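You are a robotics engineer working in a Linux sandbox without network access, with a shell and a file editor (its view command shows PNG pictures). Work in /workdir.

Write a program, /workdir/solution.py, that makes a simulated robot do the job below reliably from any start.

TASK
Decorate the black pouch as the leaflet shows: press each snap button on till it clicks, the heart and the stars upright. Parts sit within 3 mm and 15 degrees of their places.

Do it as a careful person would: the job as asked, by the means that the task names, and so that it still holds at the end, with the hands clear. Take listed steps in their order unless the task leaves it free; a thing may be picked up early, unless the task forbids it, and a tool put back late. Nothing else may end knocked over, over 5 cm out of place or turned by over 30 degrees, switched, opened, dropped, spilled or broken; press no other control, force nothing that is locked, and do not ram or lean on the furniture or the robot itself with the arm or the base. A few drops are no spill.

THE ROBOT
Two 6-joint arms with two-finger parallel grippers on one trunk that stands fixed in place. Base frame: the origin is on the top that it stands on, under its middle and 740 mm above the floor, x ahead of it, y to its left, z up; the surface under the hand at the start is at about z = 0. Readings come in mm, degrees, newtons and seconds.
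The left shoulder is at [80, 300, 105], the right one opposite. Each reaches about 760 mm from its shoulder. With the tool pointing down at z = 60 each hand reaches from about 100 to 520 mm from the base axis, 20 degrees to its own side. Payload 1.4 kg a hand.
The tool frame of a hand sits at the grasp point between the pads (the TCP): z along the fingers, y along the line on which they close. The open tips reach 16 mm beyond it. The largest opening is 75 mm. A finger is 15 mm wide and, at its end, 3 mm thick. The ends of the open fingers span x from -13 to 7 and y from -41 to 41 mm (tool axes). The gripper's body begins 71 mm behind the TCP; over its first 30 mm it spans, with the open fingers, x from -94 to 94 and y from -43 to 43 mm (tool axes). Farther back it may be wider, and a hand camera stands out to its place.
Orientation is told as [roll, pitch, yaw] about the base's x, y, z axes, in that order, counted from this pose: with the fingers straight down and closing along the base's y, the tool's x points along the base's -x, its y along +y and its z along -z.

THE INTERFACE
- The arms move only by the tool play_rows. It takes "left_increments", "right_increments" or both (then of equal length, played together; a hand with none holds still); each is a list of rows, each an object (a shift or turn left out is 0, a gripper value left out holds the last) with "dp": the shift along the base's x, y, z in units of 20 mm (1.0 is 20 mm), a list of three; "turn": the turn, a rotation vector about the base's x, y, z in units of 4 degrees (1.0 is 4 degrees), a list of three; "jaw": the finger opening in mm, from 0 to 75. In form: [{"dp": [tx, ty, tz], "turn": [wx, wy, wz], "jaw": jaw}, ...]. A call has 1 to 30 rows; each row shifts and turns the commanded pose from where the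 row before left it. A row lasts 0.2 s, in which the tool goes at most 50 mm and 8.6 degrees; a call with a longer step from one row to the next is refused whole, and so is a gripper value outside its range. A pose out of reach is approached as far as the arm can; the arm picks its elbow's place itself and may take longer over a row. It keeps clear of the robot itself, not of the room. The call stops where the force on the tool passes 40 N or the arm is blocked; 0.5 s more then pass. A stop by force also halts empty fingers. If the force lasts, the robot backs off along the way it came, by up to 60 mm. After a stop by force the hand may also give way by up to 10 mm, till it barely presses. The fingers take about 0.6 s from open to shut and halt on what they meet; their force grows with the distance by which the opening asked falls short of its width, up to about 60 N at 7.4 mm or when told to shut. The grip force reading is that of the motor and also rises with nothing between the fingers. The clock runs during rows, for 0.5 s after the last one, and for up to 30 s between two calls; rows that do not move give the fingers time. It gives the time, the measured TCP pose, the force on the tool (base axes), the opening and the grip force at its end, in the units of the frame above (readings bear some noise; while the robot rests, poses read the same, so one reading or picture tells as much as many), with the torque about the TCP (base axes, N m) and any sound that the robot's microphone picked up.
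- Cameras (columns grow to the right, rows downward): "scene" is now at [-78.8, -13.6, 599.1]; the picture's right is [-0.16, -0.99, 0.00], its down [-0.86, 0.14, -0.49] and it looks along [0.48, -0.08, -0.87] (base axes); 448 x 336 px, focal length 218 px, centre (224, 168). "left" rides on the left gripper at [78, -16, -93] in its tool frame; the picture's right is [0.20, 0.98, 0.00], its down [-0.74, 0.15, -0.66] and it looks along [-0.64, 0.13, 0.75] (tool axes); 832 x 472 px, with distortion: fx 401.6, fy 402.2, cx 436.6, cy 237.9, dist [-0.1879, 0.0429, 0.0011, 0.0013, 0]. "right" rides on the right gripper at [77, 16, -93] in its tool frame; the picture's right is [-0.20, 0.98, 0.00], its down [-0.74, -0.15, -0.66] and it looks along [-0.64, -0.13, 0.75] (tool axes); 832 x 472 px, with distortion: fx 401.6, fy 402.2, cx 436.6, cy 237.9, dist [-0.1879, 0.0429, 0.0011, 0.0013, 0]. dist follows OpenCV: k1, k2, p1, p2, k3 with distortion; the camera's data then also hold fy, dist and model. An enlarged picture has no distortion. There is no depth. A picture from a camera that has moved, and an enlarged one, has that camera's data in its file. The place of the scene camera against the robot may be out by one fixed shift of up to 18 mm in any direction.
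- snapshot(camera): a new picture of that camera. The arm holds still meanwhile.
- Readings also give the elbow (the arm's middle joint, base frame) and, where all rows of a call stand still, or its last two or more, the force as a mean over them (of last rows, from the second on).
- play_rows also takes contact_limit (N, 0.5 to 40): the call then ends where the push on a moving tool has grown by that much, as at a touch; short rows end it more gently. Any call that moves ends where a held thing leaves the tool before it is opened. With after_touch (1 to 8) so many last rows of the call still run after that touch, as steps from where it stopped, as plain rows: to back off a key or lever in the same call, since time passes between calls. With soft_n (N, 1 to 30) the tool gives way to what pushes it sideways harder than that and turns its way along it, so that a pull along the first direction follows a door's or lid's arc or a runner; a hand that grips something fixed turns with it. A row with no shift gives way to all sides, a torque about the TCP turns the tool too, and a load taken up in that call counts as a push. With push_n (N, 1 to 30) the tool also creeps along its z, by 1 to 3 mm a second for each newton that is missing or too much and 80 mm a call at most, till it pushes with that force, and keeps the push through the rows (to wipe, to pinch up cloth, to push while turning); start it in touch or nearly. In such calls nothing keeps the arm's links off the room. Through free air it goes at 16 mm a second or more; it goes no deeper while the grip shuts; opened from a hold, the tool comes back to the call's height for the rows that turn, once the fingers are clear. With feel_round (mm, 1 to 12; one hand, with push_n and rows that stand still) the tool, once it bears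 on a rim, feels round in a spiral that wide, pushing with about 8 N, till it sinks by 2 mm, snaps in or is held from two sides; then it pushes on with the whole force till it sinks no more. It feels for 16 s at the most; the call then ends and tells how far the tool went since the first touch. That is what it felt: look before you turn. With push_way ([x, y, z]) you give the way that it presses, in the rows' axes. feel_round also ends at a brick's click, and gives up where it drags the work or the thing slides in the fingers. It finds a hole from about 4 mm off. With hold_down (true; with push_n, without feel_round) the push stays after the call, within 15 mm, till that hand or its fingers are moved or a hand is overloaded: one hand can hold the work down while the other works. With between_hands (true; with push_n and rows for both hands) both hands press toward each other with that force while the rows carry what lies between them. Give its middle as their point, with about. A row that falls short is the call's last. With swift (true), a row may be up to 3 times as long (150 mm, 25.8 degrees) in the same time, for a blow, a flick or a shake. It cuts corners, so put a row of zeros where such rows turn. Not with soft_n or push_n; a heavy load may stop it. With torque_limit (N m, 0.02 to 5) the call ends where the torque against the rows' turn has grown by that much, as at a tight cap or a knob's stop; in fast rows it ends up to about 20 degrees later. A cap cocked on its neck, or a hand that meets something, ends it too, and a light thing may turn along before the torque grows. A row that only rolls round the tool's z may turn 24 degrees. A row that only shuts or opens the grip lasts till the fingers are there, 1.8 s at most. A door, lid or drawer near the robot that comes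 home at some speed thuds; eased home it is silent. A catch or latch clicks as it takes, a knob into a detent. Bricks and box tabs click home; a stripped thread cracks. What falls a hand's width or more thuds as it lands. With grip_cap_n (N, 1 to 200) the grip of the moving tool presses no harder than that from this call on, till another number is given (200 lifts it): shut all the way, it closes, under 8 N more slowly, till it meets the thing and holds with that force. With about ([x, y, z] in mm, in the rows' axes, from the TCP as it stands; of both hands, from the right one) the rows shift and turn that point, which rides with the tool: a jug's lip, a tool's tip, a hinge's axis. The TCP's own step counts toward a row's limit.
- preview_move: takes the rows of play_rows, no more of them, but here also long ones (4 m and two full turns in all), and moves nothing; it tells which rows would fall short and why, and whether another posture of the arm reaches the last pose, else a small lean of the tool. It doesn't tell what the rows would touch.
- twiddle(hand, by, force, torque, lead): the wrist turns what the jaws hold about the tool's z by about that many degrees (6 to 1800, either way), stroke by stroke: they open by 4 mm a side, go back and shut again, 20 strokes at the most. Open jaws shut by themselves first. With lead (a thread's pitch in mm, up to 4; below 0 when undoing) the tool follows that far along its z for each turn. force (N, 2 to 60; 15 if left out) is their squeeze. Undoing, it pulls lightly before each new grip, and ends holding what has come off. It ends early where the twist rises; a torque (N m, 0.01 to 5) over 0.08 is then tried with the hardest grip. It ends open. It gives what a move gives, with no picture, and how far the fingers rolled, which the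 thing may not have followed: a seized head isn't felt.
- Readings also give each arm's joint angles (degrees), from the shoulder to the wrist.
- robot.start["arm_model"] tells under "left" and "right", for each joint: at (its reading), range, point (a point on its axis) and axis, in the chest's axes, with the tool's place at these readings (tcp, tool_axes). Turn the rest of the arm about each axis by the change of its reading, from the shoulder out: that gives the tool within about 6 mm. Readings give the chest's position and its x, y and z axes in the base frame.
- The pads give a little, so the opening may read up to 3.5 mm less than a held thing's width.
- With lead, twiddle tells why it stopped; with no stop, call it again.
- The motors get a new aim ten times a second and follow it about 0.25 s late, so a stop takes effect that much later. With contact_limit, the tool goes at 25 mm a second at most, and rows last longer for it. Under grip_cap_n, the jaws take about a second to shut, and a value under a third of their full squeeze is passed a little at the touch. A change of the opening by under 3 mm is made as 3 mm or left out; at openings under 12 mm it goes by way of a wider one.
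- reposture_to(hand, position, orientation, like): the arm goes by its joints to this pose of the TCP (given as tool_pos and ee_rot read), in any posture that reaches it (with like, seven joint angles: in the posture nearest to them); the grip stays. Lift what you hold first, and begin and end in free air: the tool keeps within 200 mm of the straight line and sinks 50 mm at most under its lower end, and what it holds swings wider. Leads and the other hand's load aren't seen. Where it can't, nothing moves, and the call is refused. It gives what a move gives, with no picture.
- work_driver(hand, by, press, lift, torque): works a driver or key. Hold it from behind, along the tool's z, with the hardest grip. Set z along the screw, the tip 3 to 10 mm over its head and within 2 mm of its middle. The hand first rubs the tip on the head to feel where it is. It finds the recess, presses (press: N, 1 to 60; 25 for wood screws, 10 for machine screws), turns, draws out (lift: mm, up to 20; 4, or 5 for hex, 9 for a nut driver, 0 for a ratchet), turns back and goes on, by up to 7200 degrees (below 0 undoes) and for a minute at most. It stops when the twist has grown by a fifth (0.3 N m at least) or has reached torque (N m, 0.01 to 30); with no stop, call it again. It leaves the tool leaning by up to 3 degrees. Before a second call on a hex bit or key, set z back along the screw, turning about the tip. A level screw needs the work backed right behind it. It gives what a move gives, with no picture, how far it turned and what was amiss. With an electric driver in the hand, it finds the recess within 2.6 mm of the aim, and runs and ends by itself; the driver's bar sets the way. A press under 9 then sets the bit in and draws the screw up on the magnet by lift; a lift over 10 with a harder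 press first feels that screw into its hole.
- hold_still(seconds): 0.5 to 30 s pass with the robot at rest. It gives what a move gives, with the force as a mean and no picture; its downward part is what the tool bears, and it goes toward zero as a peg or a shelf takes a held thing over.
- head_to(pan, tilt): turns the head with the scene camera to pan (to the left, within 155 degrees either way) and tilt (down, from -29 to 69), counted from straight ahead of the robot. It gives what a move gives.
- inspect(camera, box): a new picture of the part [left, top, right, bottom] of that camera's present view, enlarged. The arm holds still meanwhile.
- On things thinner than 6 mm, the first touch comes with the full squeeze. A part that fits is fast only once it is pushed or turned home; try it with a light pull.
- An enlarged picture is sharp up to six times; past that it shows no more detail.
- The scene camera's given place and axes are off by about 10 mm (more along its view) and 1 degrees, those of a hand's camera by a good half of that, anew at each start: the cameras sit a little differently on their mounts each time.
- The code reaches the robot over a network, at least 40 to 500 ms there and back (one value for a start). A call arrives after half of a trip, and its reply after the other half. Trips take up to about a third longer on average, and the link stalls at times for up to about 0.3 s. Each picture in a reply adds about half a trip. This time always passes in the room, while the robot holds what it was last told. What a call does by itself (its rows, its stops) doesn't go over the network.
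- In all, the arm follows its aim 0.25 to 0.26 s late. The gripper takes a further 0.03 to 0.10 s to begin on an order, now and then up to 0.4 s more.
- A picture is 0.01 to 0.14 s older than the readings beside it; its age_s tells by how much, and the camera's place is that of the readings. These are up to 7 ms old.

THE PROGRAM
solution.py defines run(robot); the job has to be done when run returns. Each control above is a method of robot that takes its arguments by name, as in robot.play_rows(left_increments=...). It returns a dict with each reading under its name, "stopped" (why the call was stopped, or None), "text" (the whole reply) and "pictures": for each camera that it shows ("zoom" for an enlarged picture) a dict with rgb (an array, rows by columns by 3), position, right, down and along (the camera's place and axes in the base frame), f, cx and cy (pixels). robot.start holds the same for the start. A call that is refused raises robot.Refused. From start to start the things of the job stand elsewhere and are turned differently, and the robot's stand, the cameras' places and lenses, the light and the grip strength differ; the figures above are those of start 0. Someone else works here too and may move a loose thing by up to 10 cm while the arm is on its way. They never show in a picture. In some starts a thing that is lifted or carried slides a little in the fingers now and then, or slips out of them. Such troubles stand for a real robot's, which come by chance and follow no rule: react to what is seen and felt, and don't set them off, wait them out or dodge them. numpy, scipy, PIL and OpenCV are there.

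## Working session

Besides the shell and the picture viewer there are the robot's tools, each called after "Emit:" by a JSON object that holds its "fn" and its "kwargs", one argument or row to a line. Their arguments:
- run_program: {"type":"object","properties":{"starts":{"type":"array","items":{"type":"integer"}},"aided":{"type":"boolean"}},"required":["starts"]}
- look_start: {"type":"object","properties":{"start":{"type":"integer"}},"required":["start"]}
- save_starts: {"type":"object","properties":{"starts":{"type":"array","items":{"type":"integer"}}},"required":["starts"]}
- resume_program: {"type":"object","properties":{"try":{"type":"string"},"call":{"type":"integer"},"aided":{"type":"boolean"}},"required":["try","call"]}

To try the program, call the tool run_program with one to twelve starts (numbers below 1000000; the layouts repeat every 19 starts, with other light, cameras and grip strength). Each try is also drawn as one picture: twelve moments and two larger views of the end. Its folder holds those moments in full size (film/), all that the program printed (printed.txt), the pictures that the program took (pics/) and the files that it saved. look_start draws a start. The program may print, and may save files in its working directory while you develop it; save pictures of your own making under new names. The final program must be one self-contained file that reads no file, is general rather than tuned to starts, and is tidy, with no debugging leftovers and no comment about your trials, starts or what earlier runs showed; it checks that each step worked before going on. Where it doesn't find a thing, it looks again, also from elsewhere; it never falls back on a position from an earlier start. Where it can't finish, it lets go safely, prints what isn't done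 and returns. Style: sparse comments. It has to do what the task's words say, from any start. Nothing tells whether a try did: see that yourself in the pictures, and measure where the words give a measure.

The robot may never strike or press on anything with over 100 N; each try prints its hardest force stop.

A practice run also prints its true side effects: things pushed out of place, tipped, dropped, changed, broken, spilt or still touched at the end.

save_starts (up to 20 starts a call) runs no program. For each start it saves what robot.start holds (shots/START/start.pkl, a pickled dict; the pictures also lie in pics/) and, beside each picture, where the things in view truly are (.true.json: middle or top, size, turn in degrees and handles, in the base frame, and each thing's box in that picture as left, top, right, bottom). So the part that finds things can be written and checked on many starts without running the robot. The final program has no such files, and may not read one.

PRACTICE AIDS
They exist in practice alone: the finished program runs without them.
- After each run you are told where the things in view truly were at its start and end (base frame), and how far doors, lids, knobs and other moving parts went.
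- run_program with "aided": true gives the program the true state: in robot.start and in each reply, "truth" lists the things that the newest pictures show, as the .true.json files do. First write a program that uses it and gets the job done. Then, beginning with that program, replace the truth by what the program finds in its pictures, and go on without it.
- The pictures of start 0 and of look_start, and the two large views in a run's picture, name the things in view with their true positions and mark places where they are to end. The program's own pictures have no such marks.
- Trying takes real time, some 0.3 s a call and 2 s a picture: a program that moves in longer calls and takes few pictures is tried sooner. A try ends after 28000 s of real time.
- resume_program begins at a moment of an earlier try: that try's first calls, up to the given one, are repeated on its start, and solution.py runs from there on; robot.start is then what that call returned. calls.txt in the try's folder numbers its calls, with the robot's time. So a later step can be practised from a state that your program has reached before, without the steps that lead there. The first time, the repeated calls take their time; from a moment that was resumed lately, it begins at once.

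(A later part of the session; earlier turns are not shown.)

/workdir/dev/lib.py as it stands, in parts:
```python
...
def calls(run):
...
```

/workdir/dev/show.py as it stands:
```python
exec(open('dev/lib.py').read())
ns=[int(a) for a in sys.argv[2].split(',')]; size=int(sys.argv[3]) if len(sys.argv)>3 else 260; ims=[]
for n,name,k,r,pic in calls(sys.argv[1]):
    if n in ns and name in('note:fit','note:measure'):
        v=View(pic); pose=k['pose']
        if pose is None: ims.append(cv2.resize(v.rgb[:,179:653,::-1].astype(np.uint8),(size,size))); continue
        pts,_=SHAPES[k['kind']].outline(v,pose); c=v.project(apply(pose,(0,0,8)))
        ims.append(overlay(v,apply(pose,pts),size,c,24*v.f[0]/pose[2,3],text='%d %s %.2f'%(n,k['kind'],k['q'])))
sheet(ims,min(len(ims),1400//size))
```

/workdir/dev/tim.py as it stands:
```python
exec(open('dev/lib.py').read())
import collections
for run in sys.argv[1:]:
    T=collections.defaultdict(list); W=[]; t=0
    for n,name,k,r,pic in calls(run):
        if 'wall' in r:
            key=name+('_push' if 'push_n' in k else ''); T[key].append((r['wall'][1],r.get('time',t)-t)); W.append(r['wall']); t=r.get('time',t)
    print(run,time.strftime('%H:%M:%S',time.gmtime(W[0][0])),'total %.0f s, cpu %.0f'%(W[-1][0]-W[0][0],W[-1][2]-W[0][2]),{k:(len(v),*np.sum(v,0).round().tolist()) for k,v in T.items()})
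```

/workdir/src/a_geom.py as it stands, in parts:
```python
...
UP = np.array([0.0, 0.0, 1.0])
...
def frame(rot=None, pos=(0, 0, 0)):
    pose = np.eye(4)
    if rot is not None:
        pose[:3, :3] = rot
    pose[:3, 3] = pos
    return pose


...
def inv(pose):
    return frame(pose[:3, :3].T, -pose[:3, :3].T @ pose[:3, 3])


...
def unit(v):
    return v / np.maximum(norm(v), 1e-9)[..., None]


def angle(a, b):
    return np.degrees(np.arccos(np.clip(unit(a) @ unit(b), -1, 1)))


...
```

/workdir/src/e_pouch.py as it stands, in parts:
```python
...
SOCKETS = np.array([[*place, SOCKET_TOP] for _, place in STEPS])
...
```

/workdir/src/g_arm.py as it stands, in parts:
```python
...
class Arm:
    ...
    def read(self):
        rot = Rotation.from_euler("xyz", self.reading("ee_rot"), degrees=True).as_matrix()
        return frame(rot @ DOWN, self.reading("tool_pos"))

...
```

Emit:
{"fn": "run_program", "kwargs": {
  "starts": [0,9,11],
  "aided": true
}}

```text
start 0: the program ran to its end; ended at 779 s after 541 calls; force stops 0; side effects: none; picture: runs/019_start0/film.png
truly, at the start (base frame, mm): leather pouch middle [305.0, -140.0, 7.0], turned -90.0 degrees; round snap button middle [158.0, -61.0, 8.0], turned -96.0 degrees; star snap button middle [426.0, -17.0, 6.0], turned -126.0 degrees; round snap button middle [216.0, 59.0, 8.0], turned 95.0 degrees; round snap button middle [361.0, 221.0, 8.0], turned -23.0 degrees; round snap button middle [132.0, 99.0, 8.0], turned -82.0 degrees; round snap button middle [391.0, -320.0, 8.0], turned -21.0 degrees; round snap button middle [301.0, -464.0, 8.0], turned 30.0 degrees; heart snap button middle [422.0, -219.0, 7.0], turned 46.0 degrees; star snap button middle [434.0,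 -395.0, 6.0], turned 123.0 degrees; round snap button middle [191.0, -157.0, 8.0], turned 96.0 degrees; spare snap button middle [318.0, -360.0, 17.0], turned -90.0 degrees; button board middle [295.0, -360.0, 6.0], turned -90.0 degrees; spare snap button middle [318.0, 124.0, 17.0], turned -90.0 degrees; leaflet middle [584.0, -135.0, 133.0], turned -91.0 degrees; button board middle [295.0, 80.0, 6.0], turned -90.0 degrees
truly, at the end (base frame, mm): leather pouch middle [303.0, -141.0, 7.0], turned -90.0 degrees; round snap button middle [339.0, -173.0, 24.0], turned -96.0 degrees; star snap button middle [269.0, -113.0, 22.0], turned -91.0 degrees; round snap button middle [288.0, -65.0, 23.0], turned 73.0 degrees; round snap button middle [145.0, 15.0, 8.0], turned -6.0 degrees; round snap button middle [339.0, -107.0, 23.0], turned -137.0 degrees; round snap button middle [318.0, -81.0, 23.0], turned 13.0 degrees; round snap button middle [319.0, -200.0, 23.0], turned 138.0 degrees; heart snap button middle [305.0, -141.0, 22.0], turned -91.0 degrees; star snap button middle [270.0, -169.0, 21.0], turned -91.0 degrees; round snap button middle [346.0, -140.0, 23.0], turned 75.0 degrees; button board middle [295.0, 80.0, 6.0], turned -90.0 degrees; spare snap button middle [318.0, 124.0, 17.0], turned -90.0 degrees; button board middle [295.0, -360.0, 6.0], turned -90.0 degrees; spare snap button middle [318.0, -360.0, 17.0], turned -90.0 degrees
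0 ok 90; 1 ok 143; 2 ok 202; 3 ok 249; 4 ok 281; 5 ok 340; 6 ok 368; 7 the teal button doesn't snap in 480
8 ok 512; 9 there is no clear way for the left arm 540

start 9: the program ran to its end; ended at 696 s after 496 calls; force stops 0; side effects: none; picture: runs/019_start9/film.png
truly, at the start (base frame, mm): leather pouch middle [305.0, 60.0, 7.0], turned -90.0 degrees; star snap button middle [396.0, 228.0, 6.0], turned -25.0 degrees; round snap button middle [139.0, 136.0, 8.0], turned 41.0 degrees; round snap button middle [69.0, 148.0, 8.0], turned 43.0 degrees; round snap button middle [398.0, 183.0, 8.0], turned -7.0 degrees; round snap button middle [422.0, -60.0, 8.0], turned -22.0 degrees; round snap button middle [352.0, -261.0, 8.0], turned 120.0 degrees; heart snap button middle [183.0, -126.0, 7.0], turned 14.0 degrees; star snap button middle [397.0, -126.0, 6.0], turned 57.0 degrees; spare snap button middle [318.0, 324.0, 17.0], turned -90.0 degrees; button board middle [295.0, 280.0, 6.0], turned -90.0 degrees; button board middle [295.0, -160.0, 6.0], turned -90.0 degrees; leaflet middle [572.0, 129.0, 133.0], turned -88.0 degrees; suede tassel middle [649.0, -270.0, 305.0], turned -96.0 degrees; suede tassel middle [649.0, -360.0, 305.0], turned -91.0 degrees; suede tassel middle [649.0, -450.0, 305.0], turned -86.0 degrees
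truly, at the end (base frame, mm): leather pouch middle [304.0, 61.0, 7.0], turned -92.0 degrees; round snap button middle [339.0, 28.0, 23.0], turned -150.0 degrees; star snap button middle [267.0, 35.0, 21.0], turned 52.0 degrees; round snap button middle [291.0, 137.0, 23.0], turned 41.0 degrees; round snap button middle [287.0, -14.0, 23.0], turned 62.0 degrees; round snap button middle [341.0, 93.0, 23.0], turned 9.0 degrees; round snap button middle [321.0, 121.0, 23.0], turned -24.0 degrees; round snap button middle [318.0, 1.0, 23.0], turned -165.0 degrees; heart snap button middle [306.0, 61.0, 22.0], turned -92.0 degrees; star snap button middle [269.0, 91.0, 21.0], turned 54.0 degrees; round snap button middle [347.0, 60.0, 23.0], turned 64.0 degrees; button board middle [295.0, -160.0, 6.0], turned -90.0 degrees; spare snap button middle [318.0, -160.0, 17.0], turned -90.0 degrees; leaflet middle [572.0, 129.0, 133.0], turned -88.0 degrees; scrap tray middle [215.0, -665.0, 11.0], turned -90.0 degrees
0 ok 66; 1 ok 121; 2 ok 156; 3 ok 216; 4 ok 266; 5 ok 315; 6 ok 359; 7 ok 394; 8 ok 436; 9 ok 496;

start 11: the program ran to its end; ended at 834 s after 471 calls; force stops 0; side effects: none; picture: runs/019_start11/film.png
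truly, at the start (base frame, mm): leather pouch middle [365.0, 142.0, 7.0], turned -85.0 degrees; star snap button middle [371.0, 483.0, 6.0], turned 34.0 degrees; round snap button middle [265.0, 520.0, 8.0], turned 111.0 degrees; round snap button middle [235.0, 256.0, 8.0], turned 106.0 degrees; round snap button middle [215.0, 116.0, 8.0], turned -129.0 degrees; round snap button middle [177.0, -21.0, 8.0], turned 105.0 degrees; heart snap button middle [138.0, 98.0, 7.0], turned -162.0 degrees; star snap button middle [392.0, -11.0, 6.0], turned 105.0 degrees; round snap button middle [62.0, -79.0, 8.0], turned 87.0 degrees; spare snap button middle [318.0, 424.0, 17.0], turned -90.0 degrees; spare snap button middle [318.0, -60.0, 17.0], turned -90.0 degrees; button board middle [295.0, -60.0, 6.0], turned -90.0 degrees; button board middle [295.0, 380.0, 6.0], turned -90.0 degrees; suede tassel middle [649.0, -170.0, 305.0], turned -96.0 degrees; leaflet middle [573.0, 103.0, 133.0], turned -93.0 degrees
truly, at the end (base frame, mm): leather pouch middle [356.0, 140.0, 7.0], turned -85.0 degrees; star snap button middle [319.0, 166.0, 22.0], turned -11.0 degrees; round snap button middle [348.0, 63.0, 23.0], turned 62.0 degrees; round snap button middle [389.0, 175.0, 24.0], turned 21.0 degrees; round snap button middle [366.0, 201.0, 23.0], turned -124.0 degrees; round snap button middle [376.0, 81.0, 23.0], turned -142.0 degrees; heart snap button middle [358.0, 140.0, 22.0], turned -85.0 degrees; star snap button middle [324.0, 108.0, 21.0], turned -158.0 degrees; round snap button middle [399.0, 143.0, 24.0], turned -2.0 degrees; spare snap button middle [318.0, -60.0, 17.0], turned -90.0 degrees; button board middle [295.0, -60.0, 6.0], turned -90.0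 degrees; leaflet middle [573.0, 103.0, 133.0], turned -93.0 degrees; scrap tray middle [215.0, -565.0, 11.0], turned -90.0 degrees; button board middle [295.0, 380.0, 6.0], turned -90.0 degrees; suede tassel middle [649.0, -170.0, 305.0], turned -96.0 degrees
0 ok 57; 1 the star button doesn't snap in 154
2 ok 195; 3 the left arm stopped: out of reach 221
4 ok 266; 5 the pouch isn't where it was 286
6 the pouch isn't where it was 310
7 ok 364; 8 ok 402; 9 ok 471;
```

```bash
cd /workdir && python3 dev/tim.py runs/019_*
```

```text
runs/019_start0 23:34:57 total 2078 s, cpu 18 {'play_rows': (334, 1269.0, 648.0), 'head_to': (5, 17.0, 10.0), 'snapshot': (66, 179.0, 0.0), 'inspect': (86, 230.0, 0.0), 'play_rows_push': (50, 371.0, 122.0)}
runs/019_start11 23:34:51 total 2086 s, cpu 13 {'play_rows': (290, 1258.0, 688.0), 'head_to': (8, 33.0, 21.0), 'snapshot': (58, 194.0, 0.0), 'inspect': (70, 224.0, 0.0), 'play_rows_push': (45, 372.0, 124.0)}
runs/019_start9 23:34:49 total 1790 s, cpu 13 {'play_rows': (323, 1175.0, 589.0), 'head_to': (5, 14.0, 9.0), 'snapshot': (53, 140.0, 0.0), 'inspect': (74, 184.0, 0.0), 'play_rows_push': (41, 271.0, 97.0)}
```

```bash
cd /workdir; cat > dev/sum.py <<'EOF'
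exec(open('dev/lib.py').read())
f=lambda x,d=1:np.array2string(np.round(np.asarray(x,float),d),separator=' ',max_line_width=300,formatter={'float_kind':lambda v:'%g'%(v+0)})
for run in sys.argv[1:]:
    print(run); line=''
    for n,name,k,r,pic in calls(run):
        if name=='note:grasp': print(line); line='%d %s %s c%.0f t%d'%(n,k['kind'][:4],k['h'][0],k['cost'],angle(k['grasp'][:3,2],-UP))
        if name=='note:shut': line+=' g%.1f'%k['gap']
        if name=='note:fit': fit=k
        if name=='note:aimed': line+=' |%d d%.1f g%.1f'%(n,k['deeper'],fit['fingers'][1])
        if name=='note:push': line+=' %.1f%s'%(k['stud'][2,3],'S' if 'snap' in k['text'] else '')
        if name=='note:probe':
            T=inv(k['eye']@inv(k['cam'])); S=frame(None,SOCKETS[k['step']]-3*UP); eye=k['cam'][:3,3]; ray=unit(S[:3,3]-eye); side=unit(np.cross(UP,ray)); up=np.cross(ray,side)
            p=k['cam']@fit['pose']; e=(p[:3,3]-S[:3,3]); line+=' now[ray,side,up] '+f([e@ray,e@side,e@up])+' q%.1f'%k['q']
            seat=inv(k['now']@inv(p)); e=(seat@k['stud'])[:3,3]-S[:3,3]; line+=' was '+f([e@ray,e@side,e@up])
    print(line)
EOF
python3 dev/sum.py runs/019_*
```

```text
runs/019_start0

31 hear r c24 t0 g26.2
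56 hear r c1 t0 g26.2 |84 d0.0 g26.2 -3.6S now[ray,side,up] [-0.4 0.4 -0.2] q7.2 was [-0.7 0.2 -0.3]
94 star r c4 t8 g26.2 |122 d0.0 g25.9 -5.7 -8.2 |136 d-5.0 g23.4 -2.9 -4.4S now[ray,side,up] [4.1 0.1 1.4] q5.1 was [4.1 0 1.4]
147 star r c5 t8 g25.3 |172 d0.0 g25.3 -3.2 -6.1 |185 d-4.0 g25.3 -1.6 -4.5 |196 d-5.0 g25.3 -4.2S now[ray,side,up] [3.9 0.3 0.5] q3.9 was [4.2 0.3 0.6]
206 red r c0 t0 g19.2 |231 d0.0 g19.5 -6.0 -8.1 |243 d-5.0 g18.2 -3.1S now[ray,side,up] [3 -0.3 0.7] q4.2 was [3.8 -0.3 0.6]
253 oran r c2 t0 g18.2 |275 d0.0 g18.2 -6.5S now[ray,side,up] [3.7 -0.4 0.6] q5.5 was [3.7 -0.2 0.3]
295 yell r c3 t0
301 yell r c2 t0 g18.2 |324 d0.0 g18.2 -3.3 -4.8 |334 d-2.8 g18.2 -4.4S now[ray,side,up] [4 -0.3 0.4] q3.0 was [3.7 -0.2 0.3]
344 gree r c1 t0 g18.2 |362 d0.0 g18.2 -7.5S now[ray,side,up] [4.5 -0.4 0.5] q5.1 was [4.1 -0.3 0.5]
372 teal r c1 t0 g18.2 |402 d0.0 g18.2 -4.2 -5.6 |412 d0.0 g18.2 -4.5 -6.0 |422 d0.0 g18.2 -4.7 -6.0 |434 d0.0 g18.2 -4.8 -5.9 |448 d0.0 g18.2 -4.7 -6.2 |475 d0.0 g18.2 -5.9 -7.0
485 blue r c1 t0 g18.2 |506 d0.0 g18.2 -6.1S now[ray,side,up] [1.3 0.3 1.2] q3.5 was [1.5 0.1 1.2]
517 purp l c24 t0 g18.2
runs/019_start11

26 hear l c1 t8 g26.1 |51 d0.0 g26.1 -2.4S now[ray,side,up] [-2 -0.1 -0.6] q7.5 was [-2.5 -0.1 -0.7]
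61 star l c4 t8 g25.5 |86 d0.0 g25.5 -5.1 -8.1 |97 d-5.0 g25.5 -3.3 -4.2 |110 d-5.0 g25.5 -3.3 -4.6 |121 d-5.0 g25.5 -3.3 -3.8 |136 d-5.0 g25.5 -3.5 -4.4 |149 d-5.0 g25.5 -3.0 -4.3
163 star l c3 t0 g25.8 |189 d0.0 g25.8 -7.8S now[ray,side,up] [5.3 0.6 0.7] q5.2 was [5.2 -0.1 0.4]
220 red l c5 t8
225 oran l c0 t0 g18.3 |249 d0.0 g18.3 -3.3 -3.8 |260 d-2.7 g18.3 -4.0S now[ray,side,up] [3.4 0.4 1.1] q4.5 was [3.8 0.4 0.9]
270 yell l c1 t0 g18.6
290 gree l c3 t8 g18.6
315 teal l c3 t0 g18.3 |348 d0.0 g18.3 -3.4 -4.6 |358 d-3.0 g18.3 -4.5S now[ray,side,up] [2.6 -0.2 1] q2.7 was [3.8 0 0.7]
368 blue l c1 t0 g18.3 |396 d0.0 g18.3 -6.4S now[ray,side,up] [2.1 -0.1 0.8] q3.1 was [3.5 0.1 0.3]
406 purp l c0 t0 g18.3 |425 d0.0 g18.3 -4.0 -5.1 |440 d-4.1 g18.3 -1.6 -2.4 |453 d-4.7 g18.3 -0.9 -1.8 |465 d-4.8 g18.3 -3.2S now[ray,side,up] [2.3 0 0.6] q3.7 was [4.7 0.2 0.2]
runs/019_start9

36 hear r c2 t8 g26.0 |60 d0.0 g26.0 -4.5S now[ray,side,up] [0.8 0.3 -0.1] q7.3 was [0.5 0.1 -0.3]
70 star r c15 t0 g25.4 |97 d0.0 g25.4 -5.0 -6.4 |115 d-4.4 g25.4 -4.2S now[ray,side,up] [4.9 -0.2 0.4] q3.7 was [5 -0.1 0.3]
131 star l c16 t0 g25.4 |150 d0.0 g25.4 -8.0S now[ray,side,up] [5.4 -0.1 0.3] q5.8 was [5.5 0 0.4]
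160 red l c0 t0 g18.3 |179 d0.0 g18.3 -1.4 -1.8 |195 d-1.0 g18.3 -0.3 -1.0 |210 d1.8 g18.3 -5.1S now[ray,side,up] [-4.6 -2.1 -1.6] q5.1 was [-3.1 -1.8 -1.8]
220 oran l c4 t17 g18.5 |247 d0.0 g18.5 -3.8 -4.3 |260 d-5.0 g18.3 -4.2S now[ray,side,up] [7.5 0.1 1.2] q6.0 was [7.5 0.1 1]
270 yell l c3 t0 g18.5 |296 d0.0 g18.5 -4.4 -5.2 |309 d-4.8 g18.5 -3.5S now[ray,side,up] [5.2 0.3 0.6] q4.4 was [5.3 0.5 0.5]
319 gree l c1 t0 g18.3 |341 d0.0 g18.3 -4.7 -5.6 |353 d-5.0 g18.3 -4.0S now[ray,side,up] [6.7 0.5 0.6] q5.1 was [5.7 0.4 0.6]
363 teal l c6 t8 g18.3 |388 d0.0 g18.3 -5.5S now[ray,side,up] [2 0 0.5] q3.9 was [2 0.3 0.2]
400 blue r c14 t0 g18.5 |430 d0.0 g18.5 -6.6S now[ray,side,up] [1.8 0.3 0.8] q3.0 was [3 0 0.4]
442 purp l c1 t0 g18.5 |470 d0.0 g18.5 -4.7 -5.5 |490 d-5.0 g18.5 -5.2S now[ray,side,up] [3.8 -0.4 0.3] q3.5 was [6.4 0.1 0]
```

```bash
cd /workdir && ls && wc -l src/* dev/*
```

```text
dev
pics
runs
shots
solution.py
src
start0
      256 src/a_geom.py
       68 src/c_finger.py
      262 src/d_button.py
      157 src/e_pouch.py
      137 src/f_room.py
      266 src/g_arm.py
       80 src/h_plan.py
      461 src/i_job.py
       38 dev/base.py
       24 dev/dbg.py
       13 dev/e1.py
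       17 dev/e10.py
        9 dev/e2.py
       16 dev/e3.py
       20 dev/e4.py
       24 dev/e5.py
       78 dev/e6.py
       12 dev/e7.py
       24 dev/e8.py
       17 dev/e9.py
   200292 dev/fits.pkl
       36 dev/lib.py
       13 dev/mont.py
       21 dev/rep.py
        9 dev/show.py
        0 dev/src_old_ctx3
       15 dev/sum.py
       17 dev/t1.py
       13 dev/t10.py
       11 dev/t11.py
       15 dev/t12.py
        9 dev/t13.py
       25 dev/t14.py
        7 dev/t15.py
       19 dev/t16.py
       14 dev/t17.py
       14 dev/t18.py
        6 dev/t2.py
       32 dev/t3.py
       23 dev/t4.py
       23 dev/t5.py
       23 dev/t6.py
       16 dev/t7.py
       12 dev/t8.py
        8 dev/t9.py
        8 dev/tim.py
   242550 dev/views.pkl
   445210 totalwc: dev/src_old_ctx3: Is a directory
```

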